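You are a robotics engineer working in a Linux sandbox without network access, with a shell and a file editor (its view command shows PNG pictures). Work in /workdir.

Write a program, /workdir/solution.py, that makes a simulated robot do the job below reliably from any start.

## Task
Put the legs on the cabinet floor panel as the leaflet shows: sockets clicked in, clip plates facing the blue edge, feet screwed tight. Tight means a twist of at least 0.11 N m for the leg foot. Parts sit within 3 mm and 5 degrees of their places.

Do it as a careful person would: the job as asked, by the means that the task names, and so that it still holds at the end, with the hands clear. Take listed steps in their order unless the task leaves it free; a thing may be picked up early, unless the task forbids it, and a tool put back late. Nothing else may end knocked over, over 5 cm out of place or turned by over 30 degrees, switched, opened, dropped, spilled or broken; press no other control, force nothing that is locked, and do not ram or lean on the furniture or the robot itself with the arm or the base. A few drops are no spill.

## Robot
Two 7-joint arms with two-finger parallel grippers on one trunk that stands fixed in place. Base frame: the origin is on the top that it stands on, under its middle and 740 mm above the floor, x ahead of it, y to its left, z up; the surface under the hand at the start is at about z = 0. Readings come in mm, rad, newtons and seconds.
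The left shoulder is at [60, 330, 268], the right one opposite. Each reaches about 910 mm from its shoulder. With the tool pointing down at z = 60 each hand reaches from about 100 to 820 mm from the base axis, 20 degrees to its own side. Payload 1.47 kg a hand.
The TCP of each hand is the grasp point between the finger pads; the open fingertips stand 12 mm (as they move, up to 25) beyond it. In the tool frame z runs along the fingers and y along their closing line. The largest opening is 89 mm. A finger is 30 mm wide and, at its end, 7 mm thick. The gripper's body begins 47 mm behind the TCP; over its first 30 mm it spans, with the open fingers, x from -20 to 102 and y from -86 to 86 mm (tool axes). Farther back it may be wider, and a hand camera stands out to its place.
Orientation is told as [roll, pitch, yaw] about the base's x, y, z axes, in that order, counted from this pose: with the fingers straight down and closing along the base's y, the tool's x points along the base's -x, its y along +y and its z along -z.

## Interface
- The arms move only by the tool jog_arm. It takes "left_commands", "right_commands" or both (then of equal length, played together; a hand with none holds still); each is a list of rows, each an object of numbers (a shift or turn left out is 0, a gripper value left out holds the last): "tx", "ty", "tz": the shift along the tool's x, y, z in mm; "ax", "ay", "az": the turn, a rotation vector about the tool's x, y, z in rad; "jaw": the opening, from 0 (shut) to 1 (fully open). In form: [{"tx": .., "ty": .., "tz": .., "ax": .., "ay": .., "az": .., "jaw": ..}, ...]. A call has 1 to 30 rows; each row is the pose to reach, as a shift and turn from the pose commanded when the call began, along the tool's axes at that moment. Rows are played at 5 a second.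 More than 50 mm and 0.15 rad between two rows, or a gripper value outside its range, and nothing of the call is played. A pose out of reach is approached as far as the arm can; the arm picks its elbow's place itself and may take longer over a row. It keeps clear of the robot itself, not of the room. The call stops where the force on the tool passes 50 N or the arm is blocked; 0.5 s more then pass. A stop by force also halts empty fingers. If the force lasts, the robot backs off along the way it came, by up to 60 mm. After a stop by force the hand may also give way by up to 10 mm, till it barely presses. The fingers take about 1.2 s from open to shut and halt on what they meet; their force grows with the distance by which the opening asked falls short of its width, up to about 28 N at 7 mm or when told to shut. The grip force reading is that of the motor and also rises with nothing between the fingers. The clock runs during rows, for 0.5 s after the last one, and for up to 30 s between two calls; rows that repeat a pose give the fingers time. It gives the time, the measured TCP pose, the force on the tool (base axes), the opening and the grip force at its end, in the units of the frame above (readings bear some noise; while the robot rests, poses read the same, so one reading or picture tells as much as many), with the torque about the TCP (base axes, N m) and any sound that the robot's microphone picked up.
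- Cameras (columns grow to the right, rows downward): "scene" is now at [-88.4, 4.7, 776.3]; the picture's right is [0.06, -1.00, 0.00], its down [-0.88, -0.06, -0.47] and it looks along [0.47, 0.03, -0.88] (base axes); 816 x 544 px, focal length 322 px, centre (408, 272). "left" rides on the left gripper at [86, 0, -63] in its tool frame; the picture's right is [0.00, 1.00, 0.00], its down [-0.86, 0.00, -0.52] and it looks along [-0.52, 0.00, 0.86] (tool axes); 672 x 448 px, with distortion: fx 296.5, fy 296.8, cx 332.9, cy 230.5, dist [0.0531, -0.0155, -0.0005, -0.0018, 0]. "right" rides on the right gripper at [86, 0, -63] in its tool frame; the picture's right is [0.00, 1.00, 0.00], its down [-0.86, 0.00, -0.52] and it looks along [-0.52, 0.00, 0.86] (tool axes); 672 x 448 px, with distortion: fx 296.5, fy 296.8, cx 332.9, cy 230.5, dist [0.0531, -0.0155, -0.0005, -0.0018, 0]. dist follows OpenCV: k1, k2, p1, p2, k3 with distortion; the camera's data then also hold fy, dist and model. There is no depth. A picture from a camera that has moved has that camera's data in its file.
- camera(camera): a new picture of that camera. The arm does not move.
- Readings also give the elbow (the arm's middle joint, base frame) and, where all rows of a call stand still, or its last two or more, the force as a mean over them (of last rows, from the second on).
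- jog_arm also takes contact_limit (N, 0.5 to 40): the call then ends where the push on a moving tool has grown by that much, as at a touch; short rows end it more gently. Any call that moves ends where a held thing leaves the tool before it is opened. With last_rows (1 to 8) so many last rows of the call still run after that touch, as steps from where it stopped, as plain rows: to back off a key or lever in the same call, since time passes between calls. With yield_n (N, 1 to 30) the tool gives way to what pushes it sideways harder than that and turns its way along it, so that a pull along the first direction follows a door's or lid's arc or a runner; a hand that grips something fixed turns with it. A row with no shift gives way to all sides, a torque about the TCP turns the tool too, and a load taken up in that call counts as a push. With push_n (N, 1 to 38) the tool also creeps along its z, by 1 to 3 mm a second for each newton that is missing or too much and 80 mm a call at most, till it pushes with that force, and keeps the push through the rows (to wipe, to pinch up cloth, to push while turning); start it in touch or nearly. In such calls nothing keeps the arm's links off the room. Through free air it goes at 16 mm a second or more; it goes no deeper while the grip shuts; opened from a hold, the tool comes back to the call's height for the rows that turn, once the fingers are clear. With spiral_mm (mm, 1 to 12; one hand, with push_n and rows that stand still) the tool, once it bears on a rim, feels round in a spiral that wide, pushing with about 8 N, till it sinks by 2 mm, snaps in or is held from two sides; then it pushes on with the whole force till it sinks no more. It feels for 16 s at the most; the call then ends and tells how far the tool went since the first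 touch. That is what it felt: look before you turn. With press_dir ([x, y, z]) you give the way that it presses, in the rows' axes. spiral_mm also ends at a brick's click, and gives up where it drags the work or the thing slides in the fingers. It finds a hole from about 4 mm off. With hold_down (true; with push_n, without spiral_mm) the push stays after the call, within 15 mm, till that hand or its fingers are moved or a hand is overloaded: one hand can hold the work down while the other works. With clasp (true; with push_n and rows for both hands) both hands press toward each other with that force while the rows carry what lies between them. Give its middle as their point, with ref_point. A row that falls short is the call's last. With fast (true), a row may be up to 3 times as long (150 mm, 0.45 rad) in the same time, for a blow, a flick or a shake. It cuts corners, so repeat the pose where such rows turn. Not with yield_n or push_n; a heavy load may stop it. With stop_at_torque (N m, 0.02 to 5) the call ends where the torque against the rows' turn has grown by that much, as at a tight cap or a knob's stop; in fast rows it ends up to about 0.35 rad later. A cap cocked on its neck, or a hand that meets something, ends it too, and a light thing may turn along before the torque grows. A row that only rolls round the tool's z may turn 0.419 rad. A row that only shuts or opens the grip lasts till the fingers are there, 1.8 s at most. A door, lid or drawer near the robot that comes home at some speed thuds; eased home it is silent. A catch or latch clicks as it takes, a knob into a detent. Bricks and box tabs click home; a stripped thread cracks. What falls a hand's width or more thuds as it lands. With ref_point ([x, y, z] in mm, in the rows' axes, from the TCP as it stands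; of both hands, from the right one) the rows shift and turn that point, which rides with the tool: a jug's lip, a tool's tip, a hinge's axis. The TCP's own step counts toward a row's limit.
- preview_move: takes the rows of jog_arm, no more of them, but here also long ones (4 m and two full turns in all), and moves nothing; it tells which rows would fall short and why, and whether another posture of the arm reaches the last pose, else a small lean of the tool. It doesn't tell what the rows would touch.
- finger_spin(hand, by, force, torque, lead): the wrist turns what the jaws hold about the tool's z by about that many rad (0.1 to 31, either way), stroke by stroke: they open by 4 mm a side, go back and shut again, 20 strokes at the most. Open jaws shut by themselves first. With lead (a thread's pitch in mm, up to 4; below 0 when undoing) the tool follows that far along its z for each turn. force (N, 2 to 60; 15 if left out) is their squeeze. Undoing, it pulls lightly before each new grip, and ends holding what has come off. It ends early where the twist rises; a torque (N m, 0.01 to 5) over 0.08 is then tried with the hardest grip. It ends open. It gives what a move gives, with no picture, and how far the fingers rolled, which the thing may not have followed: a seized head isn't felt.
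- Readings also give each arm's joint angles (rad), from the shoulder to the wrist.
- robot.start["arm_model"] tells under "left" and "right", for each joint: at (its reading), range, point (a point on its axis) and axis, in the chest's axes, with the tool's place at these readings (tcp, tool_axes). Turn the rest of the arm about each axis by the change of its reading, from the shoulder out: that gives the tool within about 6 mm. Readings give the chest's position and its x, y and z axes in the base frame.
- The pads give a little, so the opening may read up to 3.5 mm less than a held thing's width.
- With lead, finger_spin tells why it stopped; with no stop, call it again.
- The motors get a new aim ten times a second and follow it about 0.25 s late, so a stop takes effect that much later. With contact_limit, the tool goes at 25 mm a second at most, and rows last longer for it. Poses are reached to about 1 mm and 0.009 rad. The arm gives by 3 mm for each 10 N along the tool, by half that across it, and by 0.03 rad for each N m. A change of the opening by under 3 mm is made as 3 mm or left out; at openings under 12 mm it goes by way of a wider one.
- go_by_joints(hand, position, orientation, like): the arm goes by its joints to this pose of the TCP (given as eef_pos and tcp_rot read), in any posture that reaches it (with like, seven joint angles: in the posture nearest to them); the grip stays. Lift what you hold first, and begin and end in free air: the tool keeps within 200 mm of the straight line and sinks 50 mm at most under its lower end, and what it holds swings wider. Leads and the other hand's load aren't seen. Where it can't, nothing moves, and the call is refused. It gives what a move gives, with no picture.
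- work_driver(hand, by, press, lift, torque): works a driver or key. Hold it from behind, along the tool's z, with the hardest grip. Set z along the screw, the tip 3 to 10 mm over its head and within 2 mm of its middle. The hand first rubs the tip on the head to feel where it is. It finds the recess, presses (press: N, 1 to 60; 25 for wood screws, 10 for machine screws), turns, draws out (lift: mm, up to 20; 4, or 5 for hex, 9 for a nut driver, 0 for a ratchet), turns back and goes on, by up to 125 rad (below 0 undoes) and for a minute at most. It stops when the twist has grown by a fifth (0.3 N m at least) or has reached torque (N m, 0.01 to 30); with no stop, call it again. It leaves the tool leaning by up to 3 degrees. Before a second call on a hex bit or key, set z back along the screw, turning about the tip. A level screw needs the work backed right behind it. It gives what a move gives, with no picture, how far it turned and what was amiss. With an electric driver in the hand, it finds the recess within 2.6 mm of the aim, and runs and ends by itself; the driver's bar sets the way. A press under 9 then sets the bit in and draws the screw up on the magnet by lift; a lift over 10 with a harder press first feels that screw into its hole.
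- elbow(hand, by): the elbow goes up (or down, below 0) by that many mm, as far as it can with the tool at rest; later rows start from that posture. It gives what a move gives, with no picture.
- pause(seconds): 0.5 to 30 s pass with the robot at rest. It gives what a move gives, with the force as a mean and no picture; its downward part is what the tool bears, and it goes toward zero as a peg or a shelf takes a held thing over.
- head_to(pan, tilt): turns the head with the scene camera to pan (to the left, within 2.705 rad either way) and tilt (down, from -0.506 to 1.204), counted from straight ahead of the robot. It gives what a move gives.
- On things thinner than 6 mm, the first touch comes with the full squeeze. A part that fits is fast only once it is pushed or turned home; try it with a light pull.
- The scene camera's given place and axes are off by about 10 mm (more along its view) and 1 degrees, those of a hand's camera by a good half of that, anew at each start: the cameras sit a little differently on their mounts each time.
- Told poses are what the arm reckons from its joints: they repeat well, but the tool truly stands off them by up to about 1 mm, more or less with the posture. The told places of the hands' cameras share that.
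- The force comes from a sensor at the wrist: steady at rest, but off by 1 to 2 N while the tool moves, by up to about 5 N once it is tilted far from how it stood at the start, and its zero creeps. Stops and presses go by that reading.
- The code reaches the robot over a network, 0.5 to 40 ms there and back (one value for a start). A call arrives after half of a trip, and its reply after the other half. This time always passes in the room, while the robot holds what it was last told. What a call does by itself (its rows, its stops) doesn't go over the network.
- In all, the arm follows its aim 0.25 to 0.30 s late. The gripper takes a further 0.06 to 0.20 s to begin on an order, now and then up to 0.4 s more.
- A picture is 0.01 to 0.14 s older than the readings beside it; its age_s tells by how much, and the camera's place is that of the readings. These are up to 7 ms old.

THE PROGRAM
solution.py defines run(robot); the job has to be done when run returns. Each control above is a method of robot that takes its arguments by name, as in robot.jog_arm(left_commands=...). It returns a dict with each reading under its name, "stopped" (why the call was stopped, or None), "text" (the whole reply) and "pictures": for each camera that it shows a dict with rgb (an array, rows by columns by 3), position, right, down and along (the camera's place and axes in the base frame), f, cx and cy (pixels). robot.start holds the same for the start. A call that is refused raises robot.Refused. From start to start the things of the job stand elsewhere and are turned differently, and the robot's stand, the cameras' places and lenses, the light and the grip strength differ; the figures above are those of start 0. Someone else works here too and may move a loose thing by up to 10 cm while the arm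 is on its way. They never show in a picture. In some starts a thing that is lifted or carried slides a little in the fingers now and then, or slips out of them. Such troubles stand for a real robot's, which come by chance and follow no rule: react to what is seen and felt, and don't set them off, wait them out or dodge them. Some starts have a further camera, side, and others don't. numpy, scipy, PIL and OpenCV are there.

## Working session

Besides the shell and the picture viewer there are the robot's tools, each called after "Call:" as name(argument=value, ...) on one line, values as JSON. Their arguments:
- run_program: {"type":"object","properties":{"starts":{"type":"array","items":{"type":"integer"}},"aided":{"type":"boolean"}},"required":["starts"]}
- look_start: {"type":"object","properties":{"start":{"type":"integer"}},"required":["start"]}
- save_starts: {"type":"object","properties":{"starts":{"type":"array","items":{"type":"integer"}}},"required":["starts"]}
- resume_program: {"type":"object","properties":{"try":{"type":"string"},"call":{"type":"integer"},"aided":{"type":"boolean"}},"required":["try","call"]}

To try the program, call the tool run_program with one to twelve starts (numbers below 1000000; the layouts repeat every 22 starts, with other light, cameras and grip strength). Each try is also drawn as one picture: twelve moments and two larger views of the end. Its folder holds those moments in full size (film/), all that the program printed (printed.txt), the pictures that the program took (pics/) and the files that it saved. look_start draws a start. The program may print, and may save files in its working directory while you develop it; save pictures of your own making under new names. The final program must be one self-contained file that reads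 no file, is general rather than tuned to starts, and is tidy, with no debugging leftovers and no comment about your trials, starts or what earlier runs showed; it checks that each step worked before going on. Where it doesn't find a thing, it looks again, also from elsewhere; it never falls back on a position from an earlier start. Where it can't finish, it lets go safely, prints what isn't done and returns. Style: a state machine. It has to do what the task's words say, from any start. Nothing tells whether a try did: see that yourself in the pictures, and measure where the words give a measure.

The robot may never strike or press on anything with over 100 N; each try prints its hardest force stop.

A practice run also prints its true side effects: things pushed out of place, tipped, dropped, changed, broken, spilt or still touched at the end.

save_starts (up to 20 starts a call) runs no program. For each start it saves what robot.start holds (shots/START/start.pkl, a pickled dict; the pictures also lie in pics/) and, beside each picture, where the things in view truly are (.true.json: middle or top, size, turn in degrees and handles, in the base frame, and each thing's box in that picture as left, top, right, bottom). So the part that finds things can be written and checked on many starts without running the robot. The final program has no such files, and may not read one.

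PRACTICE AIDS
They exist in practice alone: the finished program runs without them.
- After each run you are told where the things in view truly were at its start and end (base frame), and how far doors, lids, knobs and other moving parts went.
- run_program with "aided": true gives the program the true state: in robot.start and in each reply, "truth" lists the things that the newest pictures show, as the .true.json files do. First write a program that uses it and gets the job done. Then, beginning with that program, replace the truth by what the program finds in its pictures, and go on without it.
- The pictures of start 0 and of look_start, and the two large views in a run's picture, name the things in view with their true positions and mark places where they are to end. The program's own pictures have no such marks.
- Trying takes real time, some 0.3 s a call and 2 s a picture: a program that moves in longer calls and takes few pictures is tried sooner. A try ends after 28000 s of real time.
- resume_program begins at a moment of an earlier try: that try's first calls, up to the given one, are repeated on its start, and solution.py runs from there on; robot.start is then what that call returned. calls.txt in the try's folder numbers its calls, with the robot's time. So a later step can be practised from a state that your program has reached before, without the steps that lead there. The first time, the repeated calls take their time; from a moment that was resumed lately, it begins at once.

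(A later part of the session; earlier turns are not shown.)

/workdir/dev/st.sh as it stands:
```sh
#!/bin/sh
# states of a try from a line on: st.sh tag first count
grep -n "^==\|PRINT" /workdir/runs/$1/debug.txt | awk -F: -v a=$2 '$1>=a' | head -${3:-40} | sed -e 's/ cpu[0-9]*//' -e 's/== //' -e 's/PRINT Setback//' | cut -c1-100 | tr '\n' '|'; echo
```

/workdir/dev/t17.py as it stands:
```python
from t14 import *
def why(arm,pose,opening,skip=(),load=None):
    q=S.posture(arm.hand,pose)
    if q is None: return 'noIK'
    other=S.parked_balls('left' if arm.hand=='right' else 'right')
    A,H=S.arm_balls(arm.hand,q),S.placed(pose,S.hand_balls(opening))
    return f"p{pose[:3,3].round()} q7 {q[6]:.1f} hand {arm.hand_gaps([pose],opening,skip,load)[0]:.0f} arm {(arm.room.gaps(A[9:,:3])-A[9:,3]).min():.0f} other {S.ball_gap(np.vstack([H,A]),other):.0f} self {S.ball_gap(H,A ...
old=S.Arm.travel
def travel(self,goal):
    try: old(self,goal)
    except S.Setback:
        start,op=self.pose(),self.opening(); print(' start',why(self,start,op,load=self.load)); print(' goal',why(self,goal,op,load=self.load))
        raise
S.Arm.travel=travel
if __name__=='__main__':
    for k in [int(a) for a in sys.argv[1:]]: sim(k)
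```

Call:
run_program(starts=[18,110,111,112,113,114,115,116,117,118,119,121])

```text
start 18: the program ran to its end; ended at 1735 s after 928 calls; force stops 0; side effects: none; picture: runs/033_start18/film.png
truly, at the start (base frame, mm): cabinet leg middle [305.0, 485.0, 52.0], turned 33.0 degrees; toe kick clip middle [229.0, 412.0, 10.0], turned 2.0 degrees; cabinet leg middle [166.0, -310.0, 52.0], turned 117.0 degrees; toe kick clip middle [471.0, -240.0, 10.0], turned 35.0 degrees; cabinet leg middle [320.0, 382.0, 52.0], turned 165.0 degrees; cabinet leg middle [29.0, -112.0, 52.0], turned 73.0 degrees; leg socket middle [44.0, 224.0, 18.0], turned -169.0 degrees; leg socket middle [225.0, -145.0, 18.0], turned 78.0 degrees; leg foot middle [319.0, -382.0, 19.0], turned 176.0 degrees; leg socket middle [-15.0, 447.0, 18.0], turned 24.0 degrees; leg foot middle [441.0, 383.0, 19.0], turned 94.0 degrees; leg socket middle [130.0, -177.0, 18.0], turned 52.0 degrees; leg foot middle [-23.0, -228.0, 19.0], turned -156.0 degrees; leaflet middle [507.0, 80.0, 133.0], turned -90.0 degrees
truly, at the end (base frame, mm): cabinet leg middle [175.0, 260.0, 78.0], turned -39.0 degrees; toe kick clip middle [168.0, 260.0, 53.0], turned -91.0 degrees; cabinet leg middle [345.0, -20.0, 78.0], turned 148.0 degrees; toe kick clip middle [169.0, -20.0, 53.0], turned -90.0 degrees; cabinet leg middle [175.0, -20.0, 78.0], turned 167.0 degrees; cabinet leg middle [345.0, 260.0, 78.0], turned 109.0 degrees; leg socket middle [345.0, 260.0, 26.0], turned 111.0 degrees; leg foot middle [175.0, -20.0, 125.0], turned -14.0 degrees; leg socket middle [175.0, -20.0, 26.0], turned 78.0 degrees; leg foot middle [175.0, 260.0, 125.0], turned 90.0 degrees; leg socket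 middle [345.0, -20.0, 26.0], turned -120.0 degrees; leg foot middle [345.0, 260.0, 125.0], turned -28.0 degrees; leg socket middle [175.0, 260.0, 26.0], turned -38.0 degrees; leg foot middle [345.0, -20.0, 125.0], turned 157.0 degrees
Setback: the socket slipped out of the fingers
All parts are fitted.

start 110: the program ran to its end; ended at 1604 s after 903 calls; force stops 0; side effects: none; picture: runs/033_start110/film.png
truly, at the start (base frame, mm): cabinet leg middle [295.0, 476.0, 52.0], turned -79.0 degrees; toe kick clip middle [551.0, 410.0, 10.0], turned 154.0 degrees; cabinet leg middle [443.0, -160.0, 52.0], turned -157.0 degrees; toe kick clip middle [394.0, -287.0, 10.0], turned 160.0 degrees; cabinet leg middle [418.0, 347.0, 52.0], turned 95.0 degrees; cabinet leg middle [64.0, -204.0, 52.0], turned 142.0 degrees; leg socket middle [432.0, 455.0, 18.0], turned 167.0 degrees; leg foot middle [162.0, 393.0, 19.0], turned 163.0 degrees; leg socket middle [198.0, -167.0, 18.0], turned -1.0 degrees; leg foot middle [236.0, -417.0, 19.0], turned -14.0 degrees; leg socket middle [185.0, 304.0, 18.0], turned 169.0 degrees; leg foot middle [451.0, 577.0, 19.0], turned -92.0 degrees; leg socket middle [549.0, -232.0, 18.0], turned 60.0 degrees; leg foot middle [502.0, -388.0, 19.0], turned -55.0 degrees; leaflet middle [601.0, 108.0, 133.0], turned -90.0 degrees
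truly, at the end (base frame, mm): cabinet leg middle [275.0, 210.0, 78.0], turned 165.0 degrees; toe kick clip middle [268.0, 210.0, 53.0], turned -91.0 degrees; cabinet leg middle [445.0, 210.0, 78.0], turned 137.0 degrees; toe kick clip middle [269.0, -70.0, 53.0], turned -88.0 degrees; cabinet leg middle [275.0, -70.0, 78.0], turned 176.0 degrees; cabinet leg middle [445.0, -70.0, 78.0], turned 59.0 degrees; leg socket middle [275.0, 210.0, 26.0], turned 77.0 degrees; leg foot middle [445.0, 210.0, 125.0], turned -63.0 degrees; leg socket middle [275.0, -70.0, 26.0], turned -2.0 degrees; leg foot middle [445.0, -70.0, 125.0], turned 164.0 degrees; leg socket middle [445.0, 210.0, 26.0], turned 49.0 degrees; leg foot middle [275.0, 210.0, 125.0], turned 176.0 degrees; leg socket middle [445.0, -70.0, 26.0], turned 151.0 degrees; leg foot middle [275.0, -70.0, 125.0], turned 3.0 degrees
All parts are fitted.

start 111: the program ran to its end; ended at 1500 s after 832 calls; force stops 0; side effects: none; picture: runs/033_start111/film.png
truly, at the start (base frame, mm): cabinet leg middle [664.0, 284.0, 52.0], turned 77.0 degrees; toe kick clip middle [346.0, 225.0, 10.0], turned -126.0 degrees; cabinet leg middle [596.0, -390.0, 52.0], turned -171.0 degrees; toe kick clip middle [208.0, -335.0, 10.0], turned 29.0 degrees; cabinet leg middle [434.0, 341.0, 52.0], turned 38.0 degrees; cabinet leg middle [194.0, -201.0, 52.0], turned 124.0 degrees; leg socket middle [416.0, 451.0, 18.0], turned 175.0 degrees; leg foot middle [295.0, 417.0, 19.0], turned 61.0 degrees; leg socket middle [379.0, -520.0, 18.0], turned -82.0 degrees; leg socket middle [173.0, 161.0, 18.0], turned 132.0 degrees; leg foot middle [560.0, 229.0, 19.0], turned 61.0 degrees; leg socket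 middle [307.0, -344.0, 18.0], turned 94.0 degrees; leg foot middle [470.0, -405.0, 19.0], turned 23.0 degrees; leaflet middle [621.0, -69.0, 133.0], turned -94.0 degrees
truly, at the end (base frame, mm): cabinet leg middle [275.0, 110.0, 78.0], turned 93.0 degrees; toe kick clip middle [268.0, -170.0, 53.0], turned -88.0 degrees; cabinet leg middle [275.0, -170.0, 78.0], turned -83.0 degrees; toe kick clip middle [268.0, 110.0, 53.0], turned -89.0 degrees; cabinet leg middle [445.0, 110.0, 78.0], turned -95.0 degrees; cabinet leg middle [445.0, -170.0, 78.0], turned 130.0 degrees; leg socket middle [445.0, 110.0, 26.0], turned 87.0 degrees; leg foot middle [445.0, 110.0, 125.0], turned -59.0 degrees; leg socket middle [275.0, -170.0, 26.0], turned 8.0 degrees; leg foot middle [445.0, -170.0, 125.0], turned -26.0 degrees; leg socket middle [445.0, -170.0, 26.0], turned 132.0 degrees; leg foot middle [275.0, 110.0, 125.0], turned 29.0 degrees; leg socket middle [275.0, 110.0, 26.0], turned 5.0 degrees; leg foot middle [275.0, -170.0, 125.0], turned 82.0 degrees
truly, parts that move: jack handle turns from 0 (shut) to 40 (open) degrees: -0 at the start, -0 to -0 on the way, -0 at the end
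All parts are fitted.

start 112: the program ran to its end; ended at 1585 s after 849 calls; force stops 0; side effects: none; picture: runs/033_start112/film.png
truly, at the start (base frame, mm): cabinet leg middle [345.0, 343.0, 52.0], turned 61.0 degrees; toe kick clip middle [81.0, 164.0, 10.0], turned 157.0 degrees; cabinet leg middle [526.0, -429.0, 52.0], turned 163.0 degrees; toe kick clip middle [130.0, -52.0, 10.0], turned -134.0 degrees; cabinet leg middle [470.0, 431.0, 52.0], turned -172.0 degrees; cabinet leg middle [418.0, -321.0, 52.0], turned -75.0 degrees; leg socket middle [340.0, 435.0, 18.0], turned -13.0 degrees; leg foot middle [427.0, 358.0, 19.0], turned 7.0 degrees; leg socket middle [522.0, -332.0, 18.0], turned -152.0 degrees; leg foot middle [245.0, -376.0, 19.0], turned 176.0 degrees; leg socket middle [571.0, 327.0, 18.0], turned 61.0 degrees; leg foot middle [210.0, 313.0, 19.0], turned 118.0 degrees; leg socket middle [383.0, -236.0, 18.0], turned 180.0 degrees; leg foot middle [198.0, -257.0, 19.0], turned -56.0 degrees; leaflet middle [558.0, 1.0, 133.0], turned -91.0 degrees
truly, at the end (base frame, mm): cabinet leg middle [225.0, 160.0, 78.0], turned -31.0 degrees; toe kick clip middle [218.0, 160.0, 53.0], turned -90.0 degrees; cabinet leg middle [395.0, -120.0, 78.0], turned -92.0 degrees; toe kick clip middle [219.0, -120.0, 53.0], turned -90.0 degrees; cabinet leg middle [395.0, 160.0, 78.0], turned 75.0 degrees; cabinet leg middle [225.0, -120.0, 78.0], turned -63.0 degrees; leg socket middle [395.0, 160.0, 26.0], turned 167.0 degrees; leg foot middle [225.0, 160.0, 125.0], turned -55.0 degrees; leg socket middle [225.0, -120.0, 26.0], turned -62.0 degrees; leg foot middle [225.0, -120.0, 125.0], turned -80.0 degrees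; leg socket middle [225.0, 160.0, 26.0], turned -29.0 degrees; leg foot middle [395.0, 160.0, 125.0], turned -5.0 degrees; leg socket middle [395.0, -120.0, 26.0], turned -90.0 degrees; leg foot middle [395.0, -120.0, 125.0], turned 17.0 degrees
All parts are fitted.

start 113: the program ran to its end; ended at 1679 s after 872 calls; force stops 0; side effects: none; picture: runs/033_start113/film.png
truly, at the start (base frame, mm): cabinet leg middle [447.0, 366.0, 52.0], turned -28.0 degrees; toe kick clip middle [370.0, 448.0, 10.0], turned 100.0 degrees; cabinet leg middle [318.0, -149.0, 53.0], turned 166.0 degrees; toe kick clip middle [378.0, -358.0, 10.0], turned -177.0 degrees; cabinet leg middle [517.0, 434.0, 52.0], turned 148.0 degrees; cabinet leg middle [352.0, -212.0, 52.0], turned 122.0 degrees; leg socket middle [331.0, 348.0, 18.0], turned 80.0 degrees; leg foot middle [195.0, 148.0, 19.0], turned -117.0 degrees; leg socket middle [258.0, -321.0, 18.0], turned 55.0 degrees; leg foot middle [186.0, -115.0, 19.0], turned 81.0 degrees; leg socket middle [492.0, 570.0, 18.0], turned 15.0 degrees; leg foot middle [194.0, 339.0, 19.0], turned 80.0 degrees; leg socket middle [527.0, -189.0, 18.0], turned -175.0 degrees; leg foot middle [169.0, -391.0, 19.0], turned 169.0 degrees; leaflet middle [610.0, 97.0, 133.0], turned -87.0 degrees
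truly, at the end (base frame, mm): cabinet leg middle [275.0, -70.0, 78.0], turned 4.0 degrees; toe kick clip middle [268.0, 210.0, 53.0], turned -91.0 degrees; cabinet leg middle [445.0, -70.0, 78.0], turned -36.0 degrees; toe kick clip middle [269.0, -70.0, 53.0], turned -91.0 degrees; cabinet leg middle [445.0, 210.0, 78.0], turned -7.0 degrees; cabinet leg middle [275.0, 210.0, 78.0], turned 168.0 degrees; leg socket middle [275.0, 210.0, 26.0], turned 80.0 degrees; leg foot middle [445.0, -70.0, 125.0], turned -1.0 degrees; leg socket middle [445.0, -70.0, 26.0], turned -125.0 degrees; leg foot middle [275.0, -70.0, 125.0], turned 139.0 degrees; leg socket middle [445.0, 210.0, 26.0], turned 175.0 degrees; leg foot middle [445.0, 210.0, 125.0], turned -43.0 degrees; leg socket middle [275.0, -70.0, 26.0], turned -84.0 degrees; leg foot middle [275.0, 210.0, 125.0], turned -149.0 degrees
Setback: the socket slipped out of the fingers
Setback: the leg did not go in
All parts are fitted.

start 114: the program ran to its end; ended at 2319 s after 1733 calls; force stops 0; side effects: none; picture: runs/033_start114/film.png
truly, at the start (base frame, mm): cabinet leg middle [367.0, 271.0, 52.0], turned -121.0 degrees; toe kick clip middle [336.0, 466.0, 10.0], turned -141.0 degrees; cabinet leg middle [397.0, -464.0, 52.0], turned 175.0 degrees; toe kick clip middle [291.0, -284.0, 10.0], turned -164.0 degrees; cabinet leg middle [305.0, 339.0, 52.0], turned -41.0 degrees; cabinet leg middle [509.0, -455.0, 52.0], turned -110.0 degrees; leg socket middle [119.0, -8.0, 18.0], turned 58.0 degrees; leg foot middle [407.0, 379.0, 19.0], turned -91.0 degrees; leg socket middle [435.0, -264.0, 18.0], turned 67.0 degrees; leg socket middle [250.0, 215.0, 18.0], turned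 15.0 degrees; leg foot middle [613.0, 293.0, 19.0], turned -84.0 degrees; leg socket middle [361.0, -375.0, 18.0], turned -160.0 degrees; leg foot middle [169.0, -212.0, 19.0], turned 50.0 degrees; leaflet middle [605.0, -55.0, 133.0], turned -91.0 degrees
truly, at the end (base frame, mm): cabinet leg middle [445.0, -170.0, 78.0], turned -32.0 degrees; toe kick clip middle [269.0, -170.0, 53.0], turned -91.0 degrees; cabinet leg middle [275.0, -170.0, 78.0], turned -70.0 degrees; toe kick clip middle [268.0, 110.0, 53.0], turned -90.0 degrees; cabinet leg middle [445.0, 110.0, 78.0], turned 164.0 degrees; cabinet leg middle [275.0, 110.0, 78.0], turned -167.0 degrees; leg socket middle [445.0, -170.0, 26.0], turned 148.0 degrees; leg foot middle [275.0, 110.0, 125.0], turned -153.0 degrees; leg socket middle [445.0, 110.0, 26.0], turned -16.0 degrees; leg foot middle [170.0, -480.0, 19.0], turned -51.0 degrees; leg socket middle [275.0, 110.0, 26.0], turned -75.0 degrees; leg foot middle [445.0, 110.0, 134.0], turned 161.0 degrees; leg socket middle [275.0, -170.0, 26.0], turned -70.0 degrees; leg foot middle [169.0, -212.0, 19.0], turned 50.0 degrees
Not done: foot 2, foot 3, foot 4

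start 115: the program ran to its end; ended at 1521 s after 819 calls; force stops 0; side effects: none; picture: runs/033_start115/film.png
truly, at the start (base frame, mm): cabinet leg middle [195.0, 339.0, 52.0], turned 54.0 degrees; cabinet leg middle [478.0, -230.0, 52.0], turned -157.0 degrees; toe kick clip middle [167.0, -157.0, 10.0], turned 79.0 degrees; cabinet leg middle [367.0, 521.0, 52.0], turned 100.0 degrees; cabinet leg middle [482.0, -305.0, 52.0], turned 124.0 degrees; leg socket middle [90.0, 68.0, 18.0], turned -177.0 degrees; leg foot middle [433.0, 438.0, 19.0], turned 43.0 degrees; leg socket middle [284.0, -183.0, 18.0], turned 139.0 degrees; leg foot middle [266.0, -393.0, 19.0], turned 99.0 degrees; leg socket middle [548.0, 434.0, 18.0], turned 153.0 degrees; leg foot middle [276.0, 418.0, 19.0], turned -46.0 degrees; leg socket middle [383.0, -177.0, 18.0], turned 150.0 degrees; leg foot middle [603.0, -178.0, 19.0], turned 133.0 degrees; leaflet middle [574.0, 128.0, 133.0], turned -87.0 degrees
truly, at the end (base frame, mm): cabinet leg middle [395.0, -20.0, 78.0], turned -132.0 degrees; toe kick clip middle [218.0, 260.0, 53.0], turned -91.0 degrees; cabinet leg middle [395.0, 260.0, 78.0], turned 151.0 degrees; toe kick clip middle [218.0, -20.0, 53.0], turned -90.0 degrees; cabinet leg middle [225.0, 260.0, 78.0], turned 1.0 degrees; cabinet leg middle [225.0, -20.0, 78.0], turned 148.0 degrees; leg socket middle [225.0, 260.0, 26.0], turned 93.0 degrees; leg foot middle [395.0, 260.0, 125.0], turned -78.0 degrees; leg socket middle [395.0, -20.0, 26.0], turned -131.0 degrees; leg foot middle [395.0, -20.0, 125.0], turned -143.0 degrees; leg socket middle [395.0, 260.0, 26.0], turned 63.0 degrees; leg foot middle [225.0, 260.0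, 125.0], turned -108.0 degrees; leg socket middle [225.0, -20.0, 26.0], turned 150.0 degrees; leg foot middle [225.0, -20.0, 125.0], turned -109.0 degrees
All parts are fitted.

start 116: the program ran to its end; ended at 2353 s after 1397 calls; force stops 0; side effects: none; picture: runs/033_start116/film.png
truly, at the start (base frame, mm): cabinet leg middle [372.0, 326.0, 52.0], turned -124.0 degrees; toe kick clip middle [142.0, 255.0, 10.0], turned 71.0 degrees; cabinet leg middle [323.0, -265.0, 52.0], turned 77.0 degrees; toe kick clip middle [250.0, -363.0, 10.0], turned -88.0 degrees; cabinet leg middle [570.0, 281.0, 52.0], turned -157.0 degrees; cabinet leg middle [530.0, -510.0, 52.0], turned -51.0 degrees; leg socket middle [483.0, 258.0, 18.0], turned -148.0 degrees; leg foot middle [367.0, 455.0, 19.0], turned 71.0 degrees; leg socket middle [419.0, -377.0, 18.0], turned 164.0 degrees; leg foot middle [290.0, -471.0, 19.0], turned -77.0 degrees; leg socket middle [97.0, 106.0, 18.0], turned 136.0 degrees; leg foot middle [270.0, 191.0, 19.0], turned -149.0 degrees; leg socket middle [384.0, -556.0, 18.0], turned -132.0 degrees; leg foot middle [248.0, -287.0, 19.0], turned -19.0 degrees; leaflet middle [614.0, -41.0, 133.0], turned -87.0 degrees
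truly, at the end (base frame, mm): cabinet leg middle [275.0, 110.0, 78.0], turned 140.0 degrees; toe kick clip middle [129.0, 271.0, 10.0], turned 57.0 degrees; cabinet leg middle [275.0, -170.0, 78.0], turned 74.0 degrees; toe kick clip middle [268.0, -170.0, 53.0], turned -89.0 degrees; cabinet leg middle [445.0, 110.0, 78.0], turned 122.0 degrees; cabinet leg middle [445.0, -171.0, 78.0], turned 47.0 degrees; leg socket middle [445.0, 110.0, 26.0], turned 122.0 degrees; leg foot middle [367.0, 455.0, 19.0], turned 71.0 degrees; leg socket middle [275.0, -170.0, 26.0], turned -106.0 degrees; leg foot middle [290.0, -471.0, 19.0], turned -77.0 degrees; leg socket middle [445.0, -170.0, 26.0], turned -133.0 degrees; leg foot middle [270.0, 191.0, 19.0], turned -149.0 degrees; leg socket middle [275.0, 110.0, 26.0], turned -128.0 degrees; leg foot middle [248.0, -287.0, 19.0], turned -19.0 degrees
Setback: the leg slipped out of the fingers
Setback: the fingers did not close on the clip
Setback: the fingers did not close on the clip
Setback: the fingers did not close on the clip
Setback: the fingers did not close on the clip
Setback: the fingers did not close on the clip
Setback: the fingers did not close on the clip
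Setback: the fingers did not close on the clip
Setback: the fingers did not close on the clip
Setback: the fingers did not close on the clip
Setback: the fingers did not close on the clip
Setback: the fingers did not close on the clip
Setback: the fingers did not close on the clip
Setback: the fingers did not close on the clip
Setback: the fingers did not close on the clip
Setback: the fingers did not close on the clip
Setback: the fingers did not close on the clip
Setback: the fingers did not close on the clip
Setback: the fingers did not close on the clip
Setback: the fingers did not close on the clip
Setback: the fingers did not close on the clip
Setback: the fingers did not close on the clip
Setback: the fingers did not close on the clip
Setback: the fingers did not close on the clip
Setback: the fingers did not close on the clip
Setback: the fingers did not close on the clip
Setback: the fingers did not close on the clip
Setback: the fingers did not close on the clip
Not done: clip 1, foot 1, foot 2, foot 3, foot 4

start 117: the program ran to its end; ended at 691 s after 434 calls; force stops 0; side effects: none; picture: runs/033_start117/film.png
truly, at the start (base frame, mm): cabinet leg middle [520.0, 398.0, 52.0], turned -94.0 degrees; toe kick clip middle [637.0, 418.0, 10.0], turned 129.0 degrees; cabinet leg middle [455.0, -351.0, 52.0], turned 34.0 degrees; toe kick clip middle [79.0, -231.0, 10.0], turned 143.0 degrees; cabinet leg middle [416.0, 450.0, 52.0], turned -150.0 degrees; cabinet leg middle [614.0, -319.0, 52.0], turned 69.0 degrees; leg socket middle [190.0, 275.0, 18.0], turned 7.0 degrees; leg foot middle [98.0, 34.0, 19.0], turned -85.0 degrees; leg socket middle [303.0, -182.0, 18.0], turned -36.0 degrees; leg foot middle [204.0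, -248.0, 19.0], turned 25.0 degrees; leg socket middle [329.0, 571.0, 18.0], turned -139.0 degrees; leg foot middle [322.0, 452.0, 19.0], turned 143.0 degrees; leg socket middle [514.0, -182.0, 18.0], turned -20.0 degrees; leg foot middle [343.0, -293.0, 19.0], turned 52.0 degrees; leaflet middle [615.0, 88.0, 133.0], turned -92.0 degrees
truly, at the end (base frame, mm): cabinet leg middle [445.0, 210.0, 78.0], turned 82.0 degrees; toe kick clip middle [268.0, 210.0, 53.0], turned -92.0 degrees; cabinet leg middle [445.0, -70.0, 78.0], turned 161.0 degrees; toe kick clip middle [79.0, -230.0, 10.0], turned 143.0 degrees; cabinet leg middle [275.0, 210.0, 78.0], turned 131.0 degrees; cabinet leg middle [275.0, -70.0, 78.0], turned 145.0 degrees; leg socket middle [445.0, 210.0, 26.0], turned -98.0 degrees; leg foot middle [98.0, 34.0, 19.0], turned -85.0 degrees; leg socket middle [275.0, -70.0, 26.0], turned -35.0 degrees; leg foot middle [204.0, -248.0, 19.0], turned 25.0 degrees; leg socket middle [275.0, 210.0, 26.0], turned 131.0 degrees; leg foot middle [322.0, 452.0, 19.0], turned 143.0 degrees; leg socket middle [445.0, -70.0, 26.0], turned 70.0 degrees; leg foot middle [343.0, -293.0, 19.0], turned 52.0 degrees
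Setback: the right arm did not arrive: it fell short
Setback: the right arm has no free way
Setback: the right arm has no free way
Setback: the right arm has no free way
Setback: the right arm has no free way
Setback: the right arm has no free way
Setback: the right arm has no free way
Setback: the right arm has no free way
Setback: the right arm has no free way
Setback: the right arm has no free way
Setback: the right arm has no free way
Setback: the right arm has no free way
Setback: the right arm has no free way
Setback: the right arm has no free way
Setback: the right arm has no free way
Setback: the right arm has no free way
Setback: the right arm has no free way
Setback: the right arm has no free way
Setback: the right arm has no free way
Setback: the right arm has no free way
Setback: the right arm has no free way
Setback: the right arm has no free way
Setback: the right arm has no free way
Setback: the right arm has no free way
Setback: the right arm has no free way
Setback: the right arm has no free way
Setback: the right arm has no free way
Setback: the right arm has no free way
Setback: the right arm has no free way
Setback: the right arm has no free way
Setback: the right arm has no free way
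Setback: the right arm has no free way
Setback: the right arm has no free way
Setback: the right arm has no free way
Setback: the right arm has no free way
Setback: the right arm has no free way
Setback: the right arm has no free way
Setback: the right arm has no free way
Setback: the right arm has no free way
Setback: the right arm has no free way
Setback: the right arm has no free way
Not done: clip 2, foot 1, foot 2, foot 3, foot 4

start 118: the program ran to its end; ended at 1506 s after 808 calls; force stops 0; side effects: none; picture: runs/033_start118/film.png
truly, at the start (base frame, mm): cabinet leg middle [578.0, 497.0, 52.0], turned 105.0 degrees; toe kick clip middle [258.0, 510.0, 10.0], turned -5.0 degrees; cabinet leg middle [531.0, -253.0, 52.0], turned 169.0 degrees; toe kick clip middle [214.0, -371.0, 10.0], turned -179.0 degrees; cabinet leg middle [419.0, 309.0, 52.0], turned 97.0 degrees; cabinet leg middle [618.0, -209.0, 52.0], turned -121.0 degrees; leg socket middle [425.0, 498.0, 18.0], turned 24.0 degrees; leg foot middle [190.0, 113.0, 19.0], turned -111.0 degrees; leg foot middle [212.0, -284.0, 19.0], turned 100.0 degrees; leg socket middle [322.0, 352.0, 18.0], turned -91.0 degrees; leg foot middle [221.0, 315.0, 19.0], turned -105.0 degrees; leg socket middle [301.0, -270.0, 18.0], turned -64.0 degrees; leg foot middle [502.0, -385.0, 19.0], turned -111.0 degrees; leaflet middle [612.0, 50.0, 133.0], turned -88.0 degrees
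truly, at the end (base frame, mm): cabinet leg middle [275.0, 210.0, 78.0], turned -3.0 degrees; toe kick clip middle [269.0, 210.0, 53.0], turned -89.0 degrees; cabinet leg middle [275.0, -70.0, 78.0], turned -157.0 degrees; toe kick clip middle [268.0, -70.0, 53.0], turned -89.0 degrees; cabinet leg middle [445.0, 210.0, 78.0], turned 22.0 degrees; cabinet leg middle [445.0, -70.0, 78.0], turned -94.0 degrees; leg socket middle [445.0, 210.0, 26.0], turned -66.0 degrees; leg foot middle [445.0, -70.0, 125.0], turned -23.0 degrees; leg socket middle [445.0, -70.0, 26.0], turned 178.0 degrees; leg foot middle [445.0, 210.0, 125.0], turned -7.0 degrees; leg socket middle [275.0, 210.0, 26.0], turned 179.0 degrees; leg foot middle [275.0, 210.0, 125.0], turned 135.0 degrees; leg socket middle [275.0, -70.0, 26.0], turned 25.0 degrees; leg foot middle [275.0, -70.0, 125.0], turned -53.0 degrees
truly, parts that move: jack handle turns from 0 (shut) to 40 (open) degrees: -0 at the start, -0 to -0 on the way, -0 at the end
All parts are fitted.

start 119: the program ran to its end; ended at 1648 s after 845 calls; force stops 0; side effects: none; picture: runs/033_start119/film.png
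truly, at the start (base frame, mm): cabinet leg middle [198.0, 393.0, 52.0], turned -123.0 degrees; toe kick clip middle [33.0, 100.0, 10.0], turned 111.0 degrees; cabinet leg middle [351.0, -199.0, 53.0], turned 75.0 degrees; toe kick clip middle [243.0, -236.0, 10.0], turned 66.0 degrees; cabinet leg middle [251.0, 252.0, 52.0], turned 171.0 degrees; cabinet leg middle [365.0, -457.0, 52.0], turned -69.0 degrees; leg socket middle [406.0, 269.0, 18.0], turned -64.0 degrees; leg foot middle [242.0, 484.0, 19.0], turned -122.0 degrees; leg foot middle [11.0, -175.0, 19.0], turned -79.0 degrees; leg socket middle [505.0, 492.0, 18.0], turned 138.0 degrees; leg foot middle [67.0, 197.0, 19.0], turned -131.0 degrees; leg socket middle [453.0, -301.0, 18.0], turned -110.0 degrees; leg foot middle [372.0, -346.0, 19.0], turned 91.0 degrees; leaflet middle [570.0, 19.0, 133.0], turned -87.0 degrees
truly, at the end (base frame, mm): cabinet leg middle [395.0, 160.0, 78.0], turned 97.0 degrees; toe kick clip middle [219.0, 160.0, 53.0], turned -89.0 degrees; cabinet leg middle [225.0, 160.0, 78.0], turned -44.0 degrees; toe kick clip middle [218.0, -120.0, 53.0], turned -90.0 degrees; cabinet leg middle [395.0, -120.0, 78.0], turned -156.0 degrees; cabinet leg middle [225.0, -120.0, 78.0], turned -23.0 degrees; leg socket middle [395.0, -120.0, 26.0], turned -64.0 degrees; leg foot middle [225.0, 160.0, 125.0], turned 145.0 degrees; leg socket middle [395.0, 160.0, 26.0], turned -81.0 degrees; leg foot middle [395.0, -120.0, 125.0], turned 114.0 degrees; leg socket middle [225.0, 160.0, 26.0], turned 48.0 degrees; leg foot middle [395.0, 160.0, 125.0], turned -88.0 degrees; leg socket middle [225.0, -120.0, 26.0], turned -21.0 degrees; leg foot middle [225.0, -120.0, 125.0],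 turned 149.0 degrees
Setback: the leg did not go in
Setback: the leg did not go in
All parts are fitted.

start 121: the program ran to its end; ended at 1196 s after 724 calls; force stops 0; side effects: none; picture: runs/033_start121/film.png
truly, at the start (base frame, mm): cabinet leg middle [383.0, 615.0, 52.0], turned 101.0 degrees; toe kick clip middle [165.0, 398.0, 10.0], turned 128.0 degrees; cabinet leg middle [324.0, -237.0, 52.0], turned -45.0 degrees; toe kick clip middle [55.0, -132.0, 10.0], turned 94.0 degrees; cabinet leg middle [182.0, 552.0, 52.0], turned 80.0 degrees; cabinet leg middle [53.0, -204.0, 52.0], turned -85.0 degrees; leg socket middle [292.0, 568.0, 18.0], turned -23.0 degrees; leg foot middle [53.0, 228.0, 19.0], turned -119.0 degrees; leg socket middle [231.0, -320.0, 18.0], turned -106.0 degrees; leg foot middle [144.0, -68.0, 19.0], turned -55.0 degrees; leg socket middle [540.0, 462.0, 18.0], turned -110.0 degrees; leg foot middle [72.0, 432.0, 19.0], turned 33.0 degrees; leg socket middle [240.0, -168.0, 18.0], turned -82.0 degrees; leg foot middle [411.0, -185.0, 19.0], turned -70.0 degrees; leaflet middle [525.0, 131.0, 133.0], turned -93.0 degrees
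truly, at the end (base frame, mm): cabinet leg middle [175.0, 30.0, 78.0], turned 98.0 degrees; toe kick clip middle [141.0, 398.0, 10.0], turned 125.0 degrees; cabinet leg middle [345.0, 30.0, 78.0], turned 69.0 degrees; toe kick clip middle [168.0, 29.0, 53.0], turned -91.0 degrees; cabinet leg middle [345.0, 310.0, 78.0], turned -113.0 degrees; cabinet leg middle [175.0, 310.0, 78.0], turned 164.0 degrees; leg socket middle [345.0, 310.0, 26.0], turned 157.0 degrees; leg foot middle [53.0, 228.0, 19.0], turned -119.0 degrees; leg socket middle [175.0, 310.0, 26.0], turned -105.0 degrees; leg foot middle [144.0, -68.0, 19.0], turned -55.0 degrees; leg socket middle [345.0, 30.0, 26.0], turned 71.0 degrees; leg foot middle [72.0, 432.0, 19.0], turned 33.0 degrees; leg socket middle [175.0, 30.0, 26.0], turned -83.0 degrees; leg foot middle [411.0, -185.0, 19.0], turned -70.0 degrees
Not done: clip 1, foot 1, foot 2, foot 3, foot 4
```

```bash
cd /workdir/dev; ./st.sh 033_start114 800 70; echo; ./st.sh 033_start116 420 50; echo; ./st.sh 033_start117 500 30; echo; ./st.sh 033_start121 500 60
```

```text
911:check|915:regrip|918:screw|1230:check|1234:regrip|1237:screw|1567:check|1571:regrip|1574:screw|1902:check|1906:regrip|1907:finish|1910:PRINT Not done: foot 2, foot 3, foot 4|

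429:: the fingers did not close on the clip|430:recover|434:choose|436:inspect|449:choose|451:pick left clip [134.8, 256.8, -0.2] hole None lean 30 room 14 op 70|464:: the fingers did not close on the clip|465:recover|469:choose|471:inspect|483:choose|485:pick left clip [134.9, 257.0, -0.7] hole None lean -30 room 13 op 70|494:: the fingers did not close on the clip|495:recover|499:choose|501:inspect|513:choose|515:pick left clip [135.2, 257.0, -0.4] hole None lean 30 room 15 op 62|528:: the fingers did not close on the clip|529:recover|533:choose|535:inspect|549:choose|554:pick right clip [256.2, -363.7, 0.0] hole None lean 20 room 17 op 70|566:put_down|577:choose|579:pick right clip [359.7, -30.3, 19.0] hole 1 lean 0 room 17 op 62|591:aim|596:insert|602:let_go|605:check|609:trim|620:check|624:choose|628:pick left clip [134.7, 257.0, -0.6] hole None lean 30 room 15 op 62|638:: the fingers did not close on the clip|639:recover|643:choose|645:inspect|657:choose|659:pick left clip [134.7, 257.0, -0.3] hole None lean 30 room 15 op 62|668:: the fingers did not close on the clip|669:recover|673:choose|675:inspect|687:choose|689:pick left clip [134.9, 257.1, -0.8] hole None lean 30 room 15 op 62|700:: the fingers did not close on the clip|701:recover|705:choose|

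502:put_down|503:: the right arm has no free way|504:recover|508:put_down|509:: the right arm has no free way|510:recover|514:put_down|515:: the right arm has no free way|516:recover|520:put_down|521:: the right arm has no free way|522:recover|526:put_down|527:: the right arm has no free way|528:recover|532:put_down|533:: the right arm has no free way|534:recover|538:put_down|539:: the right arm has no free way|540:recover|544:put_down|545:: the right arm has no free way|546:recover|550:put_down|551:: the right arm has no free way|552:recover|556:put_down|557:: the right arm has no free way|558:recover|

501:choose|503:shove|504:search|527:choose|529:inspect|539:choose|541:shove|542:search|565:choose|567:inspect|581:choose|583:shove|584:search|608:choose|610:inspect|621:choose|623:shove|624:search|647:choose|649:inspect|660:choose|662:shove|663:search|686:choose|688:inspect|698:choose|700:shove|701:search|724:choose|726:inspect|738:choose|740:shove|741:search|765:choose|767:inspect|778:choose|780:shove|781:search|804:choose|806:inspect|816:choose|818:shove|819:search|842:choose|844:inspect|857:choose|859:shove|860:search|884:choose|886:inspect|898:choose|900:shove|901:search|925:choose|927:inspect|938:choose|940:shove|941:search|942:finish|945:PRINT Not done: clip 1, foot 1, foot 2, foot 3, foot 4|
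```

```bash
cd /workdir/dev && ./st.sh 033_start114 520 40; sed -n 590,660p /workdir/runs/033_start114/debug.txt | grep -v " look$" | cut -c1-175
```

```text
557:check|561:choose|563:pick left foot [613.7, 292.6, 0.0] hole 2 lean 0 room 17 op 67|576:aim|582:insert|590:start_thread|593:screw|911:check|915:regrip|918:screw|1230:check|1234:regrip|1237:screw|1567:check|1571:regrip|1574:screw|1902:check|1906:regrip|1907:finish|1910:PRINT Not done: foot 2, foot 3, foot 4|
== start_thread cpu54
   436 t771 l jog2  [445.8 109.9 158.2] [0.3 -0.5 60.4] F[-0.8 0.2 2.9] T[0.04 -0.02 0.02] op53.1  
   437 t772 l jog1  [445.6 110.1 156.7] [0.3 -0.5 60.4] F[-0.2 0.0 0.4] T[0.00 -0.02 0.00] op64.7  
== screw cpu54
   438 t773 l jog1  [445.5 110.2 158.3] [0.3 -0.5 60.4] F[-0.3 0.1 0.4] T[0.00 -0.04 -0.01] op64.7  
   439 t774 l jog1  [444.3 109.1 158.4] [0.3 -0.5 60.4] F[-0.2 -0.1 0.3] T[0.02 -0.02 0.00] op64.7  
   440 t775 l jog2  [445.5 110.1 158.3] [0.3 -0.5 60.4] F[0.0 0.0 0.3] T[0.00 0.01 0.00] op64.7  
   441 t777 l jog1  [445.5 110.7 158.4] [0.4 -0.5 60.0] F[-0.1 0.0 0.3] T[-0.01 -0.02 0.00] op53.1  
   442 t778 l jog1  [445.5 110.7 158.3] [0.4 -0.5 60.0] F[-0.2 -0.1 -0.1] T[0.02 -0.04 0.00] op64.7  
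   443 t779 l jog2  [445.4 109.8 158.3] [0.4 -0.5 60.6] F[-0.3 -0.2 0.0] T[0.02 -0.05 0.00] op64.7  
   444 t781 l jog1  [445.4 109.6 158.5] [0.5 -0.5 60.6] F[-0.7 0.5 2.4] T[0.01 0.03 0.00] op53.1  
   445 t782 l jog1 stop0.26 [445.1 109.5 158.5] [0.3 -0.6 60.6] F[-0.8 0.4 3.0] T[0.04 0.17 -0.01] op53.1  
   446 t783 l jog1  [445.0 109.7 157.4] [-0.2 -0.8 60.5] F[0.2 0.3 0.4] T[-0.03 0.03 0.00] op64.7  
   447 t784 l jog1  [444.9 109.9 158.7] [0.3 -0.1 60.0] F[0.3 0.0 0.0] T[0.01 0.04 0.00] op64.7  
   448 t786 l jog1  [444.9 110.0 158.9] [0.3 0.0 60.0] F[-0.2 0.2 0.4] T[-0.05 -0.03 0.00] op53.1  
   449 t787 l jog1  [444.9 110.0 158.8] [0.3 0.0 60.0] F[-0.2 0.2 0.3] T[-0.03 -0.03 0.00] op64.7  
   450 t788 l jog2  [445.2 109.1 157.8] [0.5 -0.7 60.6] F[-0.1 0.1 0.0] T[-0.02 -0.01 0.00] op64.7  
   451 t790 l jog1  [445.2 109.5 157.9] [0.6 -0.7 60.6] F[0.0 0.0 0.3] T[0.01 0.00 0.00] op53.1  
   452 t790 l jog1 stop0.26 [444.9 109.7 157.9] [0.3 -0.5 60.6] F[-1.0 0.3 1.1] T[0.04 0.08 0.00] op53.1  
   453 t792 l jog1  [445.2 109.5 157.8] [0.0 -0.7 60.6] F[0.3 0.2 0.1] T[-0.02 0.04 0.00] op64.7  
   454 t792 l jog1  [445.2 109.7 158.9] [0.4 -0.5 60.1] F[-0.2 0.2 0.1] T[-0.03 -0.03 -0.01] op64.7  
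   455 t794 l jog1  [445.2 109.6 159.0] [0.5 -0.5 60.1] F[0.2 -0.1 0.1] T[0.02 0.03 0.00] op53.1  
   456 t795 l jog1  [445.2 109.6 158.9] [0.5 -0.5 60.1] F[0.2 -0.1 -0.1] T[0.02 0.02 0.00] op64.7  
   457 t796 l jog2  [445.2 110.8 157.9] [0.5 -0.5 60.1] F[0.0 -0.3 -0.1] T[0.05 0.00 0.01] op64.7  
   458 t797 l jog2  [445.1 108.9 158.0] [0.5 -0.5 60.1] F[0.1 -0.2 0.0] T[0.03 0.02 0.01] op64.7  
   459 t798 l jog2  [445.1 110.0 157.7] [0.5 -0.5 60.1] F[0.2 -0.3 0.1] T[0.05 0.04 0.01] op64.7  
   460 t800 l jog1  [445.2 109.9 158.0] [0.5 -0.5 60.2] F[0.1 0.1 0.1] T[-0.01 0.00 0.00] op53.1  
   461 t801 l jog1  [445.0 109.9 157.9] [0.1 -0.7 60.2] F[-0.2 -0.1 -0.1] T[0.01 -0.03 0.00] op64.7  
   462 t802 l jog2  [445.2 109.9 158.0] [0.5 -0.5 60.2] F[0.0 0.2 0.0] T[-0.02 -0.02 0.00] op64.7  
   463 t804 l jog1  [445.2 110.5 157.9] [0.4 -0.2 60.5] F[0.0 -0.1 0.0] T[0.00 0.02 0.00] op53.1  
   464 t805 l jog1 stop0.26 [444.6 109.7 158.1] [0.2 -0.5 60.4] F[-0.5 0.1 -0.1] T[0.02 0.03 -0.01] op53.1  
   465 t806 l jog1  [445.0 109.4 158.3] [0.2 -0.5 60.4] F[-0.2 -0.1 -0.1] T[0.01 -0.01 0.00] op64.7  
   466 t807 l jog1  [445.1 109.4 158.3] [0.2 -0.5 60.4] F[-0.1 -0.2 -0.1] T[0.02 0.00 0.00] op64.7  
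   467 t809 l jog1  [445.1 109.4 158.5] [0.2 -0.4 60.4] F[0.3 0.0 0.2] T[-0.01 0.04 0.00] op53.1  
   468 t810 l jog1 stop0.26 [445.4 110.2 158.5] [0.2 -0.4 60.4] F[-0.1 -0.2 0.2] T[-0.10 0.01 0.00] op53.1  
   469 t810 l jog1  [445.4 110.1 158.5] [0.4 -0.8 60.4] F[0.1 0.2 0.0] T[-0.02 0.01 0.00] op64.7  
   470 t811 l jog1  [444.8 109.6 158.2] [0.2 -0.4 60.5] F[0.0 0.2 0.2] T[-0.04 0.00 -0.01] op64.7  
   471 t813 l jog1  [444.8 109.3 158.5] [0.2 -0.4 60.1] F[0.2 0.0 0.0] T[0.01 0.02 0.00] op53.1  
   472 t814 l jog1  [444.5 109.4 157.2] [0.2 -0.4 60.1] F[0.2 -0.1 -0.3] T[0.03 0.02 0.00] op64.7  
   473 t815 l jog2  [445.9 109.9 158.7] [0.2 -0.4 60.1] F[0.1 0.1 -0.2] T[-0.01 0.00 0.00] op64.7  
   474 t816 l jog2  [444.8 110.1 158.6] [0.2 -0.4 60.1] F[0.0 0.1 -0.1] T[-0.01 0.00 0.00] op64.7  
   475 t818 l jog1  [444.9 110.1 158.8] [0.2 -0.4 60.4] F[0.0 -0.1 0.0] T[0.01 -0.01 0.01] op53.1  
   476 t819 l jog1 stop0.26 [445.0 110.0 158.8] [0.3 -0.4 60.4] F[-0.3 0.2 1.9] T[0.03 0.06 0.01] op53.1  
   477 t820 l jog1  [445.0 109.9 157.8] [0.3 -0.4 60.5] F[0.1 0.0 0.0] T[0.01 0.01 0.01] op64.7  
   478 t821 l jog1  [445.1 109.5 158.5] [0.5 -0.8 59.9] F[0.1 -0.2 -0.1] T[0.04 0.01 0.01] op64.7  
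   479 t823 l jog1  [445.0 109.2 158.8] [0.5 -0.9 59.9] F[-0.1 0.1 0.3] T[-0.02 -0.01 0.00] op53.1  
   480 t824 l jog1  [445.0 109.1 158.7] [0.5 -0.9 59.9] F[0.0 0.0 0.1] T[-0.01 0.00 0.00] op64.7  
   481 t825 l jog2  [444.8 110.0 157.6] [0.2 -0.2 60.4] F[0.0 0.1 0.0] T[-0.02 -0.01 0.00] op64.7  
   482 t827 l jog1  [444.9 110.0 158.5] [0.3 -0.2 60.4] F[0.1 -0.1 0.1] T[0.00 0.02 0.00] op53.1  
   483 t828 l jog1 stop0.26 [444.8 110.0 158.5] [0.3 -0.2 60.4] F[0.0 -0.2 0.2] T[0.02 0.00 0.00] op53.1  
   484 t829 l jog1  [445.1 109.9 157.9] [0.3 -0.2 60.4] F[-0.2 0.0 0.2] T[0.00 -0.02 0.00] op64.7  
   485 t830 l jog1  [445.1 109.7 158.0] [0.5 -0.7 60.3] F[-0.2 -0.2 -0.1] T[0.04 -0.03 0.00] op64.7  
   486 t832 l jog1  [445.2 109.9 157.8] [0.2 -0.8 60.3] F[0.0 0.1 0.0] T[-0.03 0.01 0.00] op53.1  
   487 t833 l jog1  [445.2 109.9 157.8] [0.2 -0.8 60.3] F[0.1 0.2 -0.1] T[-0.04 0.02 -0.01] op64.7  
   488 t834 l jog2  [444.8 109.3 158.6] [0.1 -0.4 60.4] F[0.2 0.1 0.1] T[-0.01 0.04 -0.01] op64.7  
   489 t835 l jog2  [445.1 110.8 158.7] [0.1 -0.4 60.3] F[0.1 0.1 0.0] T[-0.02 0.03 0.00] op64.7  
   490 t836 l jog2  [445.0 109.4 158.7] [0.1 -0.4 60.3] F[0.0 0.1 0.1] T[-0.02 0.01 -0.01] op64.7  
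   491 t838 l jog1  [445.0 109.5 158.9] [0.1 -0.4 60.3] F[0.3 -0.1 0.3] T[0.00 0.04 0.00] op53.1  
   492 t838 l jog1 stop0.26 [445.6 109.0 159.0] [0.5 -0.5 60.3] F[-0.4 -0.1 2.4] T[-0.08 -0.01 0.02] op53.1  
   493 t840 l jog1  [445.2 109.8 158.1] [0.5 -0.4 60.3] F[0.2 0.2 0.0] T[-0.03 0.03 0.01] op64.7  
   494 t840 l jog1  [445.2 109.7 158.2] [0.5 -0.4 60.3] F[0.2 0.3 -0.1] T[-0.04 0.03 0.01] op64.7  
   495 t842 l jog1  [444.9 109.7 158.1] [0.2 -0.5 60.3] F[-0.1 -0.2 0.4] T[0.03 0.03 0.00] op53.1  
   496 t842 l jog1 stop0.26 [444.9 109.7 158.1] [0.2 -0.5 60.3] F[0.0 -0.1 0.3] T[0.03 0.04 0.00] op53.1  
   497 t843 l jog1  [444.9 109.7 158.1] [0.2 -0.5 60.3] F[0.0 0.0 -0.1] T[-0.01 0.00 0.00] op64.7  
   498 t844 l jog1  [446.1 109.5 158.1] [0.2 -0.5 60.3] F[-0.1 -0.2 -0.1] T[0.02 -0.01 0.00] op64.7  
   499 t845 l jog2  [445.0 109.8 158.2] [0.2 -0.5 60.3] F[0.0 -0.1 -0.1] T[0.01 0.01 -0.01] op64.7  
   500 t847 l jog1  [445.1 109.8 158.4] [0.2 -0.5 60.3] F[0.2 -0.2 0.1] T[0.02 0.01 0.01] op53.1  
   501 t848 l jog1 stop0.26 [445.1 109.8 158.4] [0.2 -0.5 60.3] F[0.1 -0.1 0.2] T[0.00 0.00 0.01] op53.1  
   502 t849 l jog1  [444.3 109.7 158.4] [0.8 -0.7 60.3] F[-0.1 0.1 0.2] T[-0.01 -0.02 0.01] op64.7  
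   503 t850 l jog1  [445.5 109.7 157.9] [0.1 -0.4 60.4] F[-0.1 -0.1 0.3] T[0.01 -0.02 0.01] op64.7  
   504 t852 l jog1  [445.7 109.7 158.1] [0.1 -0.4 60.4] F[0.1 0.0 0.3] T[-0.01 0.01 0.00] op53.1  
```

```bash
cd /workdir/dev && sed -n 563,590p /workdir/runs/033_start114/debug.txt | cut -c1-175; cat t73.py
```

```text
== pick cpu53 left foot [613.7, 292.6, 0.0] hole 2 lean 0 room 17 op 67
   415 t731 l jog1  [275.0 110.3 237.6] [-0.1 -0.1 29.2] F[-0.2 0.3 -0.3] T[-0.04 -0.04 0.00] op65.3  
   416 t735 l go_  [561.3 220.0 272.9] [-0.1 0.1 180.0] F[-0.2 0.2 -0.1] T[-0.02 -0.03 0.00] op65.3  
   417 t742 l jog7 cont8 [612.5 292.4 142.6] [-0.1 0.1 179.9] F[-0.4 0.3 0.1] T[-0.04 -0.07 0.00] op65.3  
   418 look
   419 t745 l jog4 cont8 [612.5 292.5 67.6] [-0.1 0.1 179.9] F[-0.3 0.2 0.2] T[-0.03 -0.05 0.00] op65.3  
   420 look
   421 t746 l jog1  [613.4 292.3 67.0] [0.4 -0.4 -179.6] F[-0.2 0.0 -0.1] T[0.01 -0.04 0.00] op65.3  
   422 t748 l jog6 cont6 [613.5 292.2 43.3] [0.4 -0.5 -179.6] F[-0.1 0.2 0.0] T[-0.04 -0.01 0.00] op65.3  
   423 t750 l jog1  [613.6 292.2 43.6] [0.3 -0.5 -179.6] F[0.2 0.2 0.3] T[-0.04 0.03 0.00] op53.5  
   424 t751 l jog5  [613.3 293.0 143.6] [0.3 -0.4 -179.6] F[-0.3 0.3 -0.1] T[-0.05 -0.03 -0.01] op53.5  
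   425 look
  load foot s0.99 in tool [0.13, -0.25, 43.75] ax[-0.5, 0.3] yaw0.4 moved [0.4, 0.3, -0.2] [0.0, -0.0, 0.0]
== aim cpu53
   426 t754 l jog7  [559.8 219.9 272.4] [0.3 -0.5 -179.6] F[-0.3 0.1 -0.6] T[-0.02 -0.03 0.00] op53.5  
   427 t757 l go_  [445.5 110.4 249.5] [0.3 -0.5 60.3] F[-0.1 0.6 -0.4] T[-0.08 0.00 0.00] op53.1  
   428 look
  load foot s0.99 in tool [0.19, -0.38, 43.68] ax[-0.5, 0.3] yaw0.4 moved [0.1, 0.1, 0.1] [-0.0, 0.0, -0.0]
  panel [0.14, -0.18, -0.0] 0.02
== insert cpu54
   429 t760 l jog3 cont8 [444.6 109.7 178.2] [0.4 -0.5 60.4] F[-0.1 0.3 -0.3] T[-0.05 -0.01 0.00] op53.1  
   430 t761 l jog2  [445.9 109.6 178.7] [0.3 -0.5 60.4] F[0.1 0.2 -0.4] T[-0.03 0.02 0.00] op53.1  
   431 t762 l jog2  [444.6 108.6 179.2] [0.4 -0.5 60.4] F[0.0 0.4 -0.2] T[-0.06 0.01 0.00] op53.1  
   432 t763 l jog2  [446.0 110.6 179.0] [0.4 -0.5 60.4] F[0.2 0.3 -0.3] T[-0.05 0.03 0.00] op53.1  
   433 t767 l jog16 cont4 [446.0 110.3 162.9] [0.4 -0.5 60.4] F[-0.1 0.0 0.0] T[0.00 -0.01 0.00] op53.1  
   434 t769 l jog16 cont4 [445.8 109.9 158.2] [0.4 -0.5 60.4] F[-0.5 0.0 0.7] T[0.00 -0.03 0.00] op53.1 stopped in row 8 (left hand): the force on the tool changed by as much 
   435 t770 l jog3  [446.1 109.8 158.2] [0.5 -0.5 60.4] F[-2.5 1.0 6.3] T[0.08 0.12 0.03] op53.1  
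== start_thread cpu54
from t57 import *
from t17 import why
T=Try('032_start18'); J=job_at(T,817); room=J.room; arm=J.arms[1]; l=T.by[817]
load=l['load'][1]; seat=S.frame(S.seat_pose(room,S.FOOT,0)[:3,3],S.rot_z(S.yaw_of(l['tool']@load))); home=seat@S.inverse(load); axis=seat[:3,3]
turned=lambda a,r: S.frame(axis+S.UP*r,S.rot_z(a))@S.frame(-axis)@home
for a in range(-60,91,15):
    p=turned(a*S.DEG,5); print(a,arm.gaps([p],65,room.stack(0)).round(1),why(arm,p,65,room.stack(0)),None if S.posture('right',p) is None else S.posture('right',p).round(1))
```

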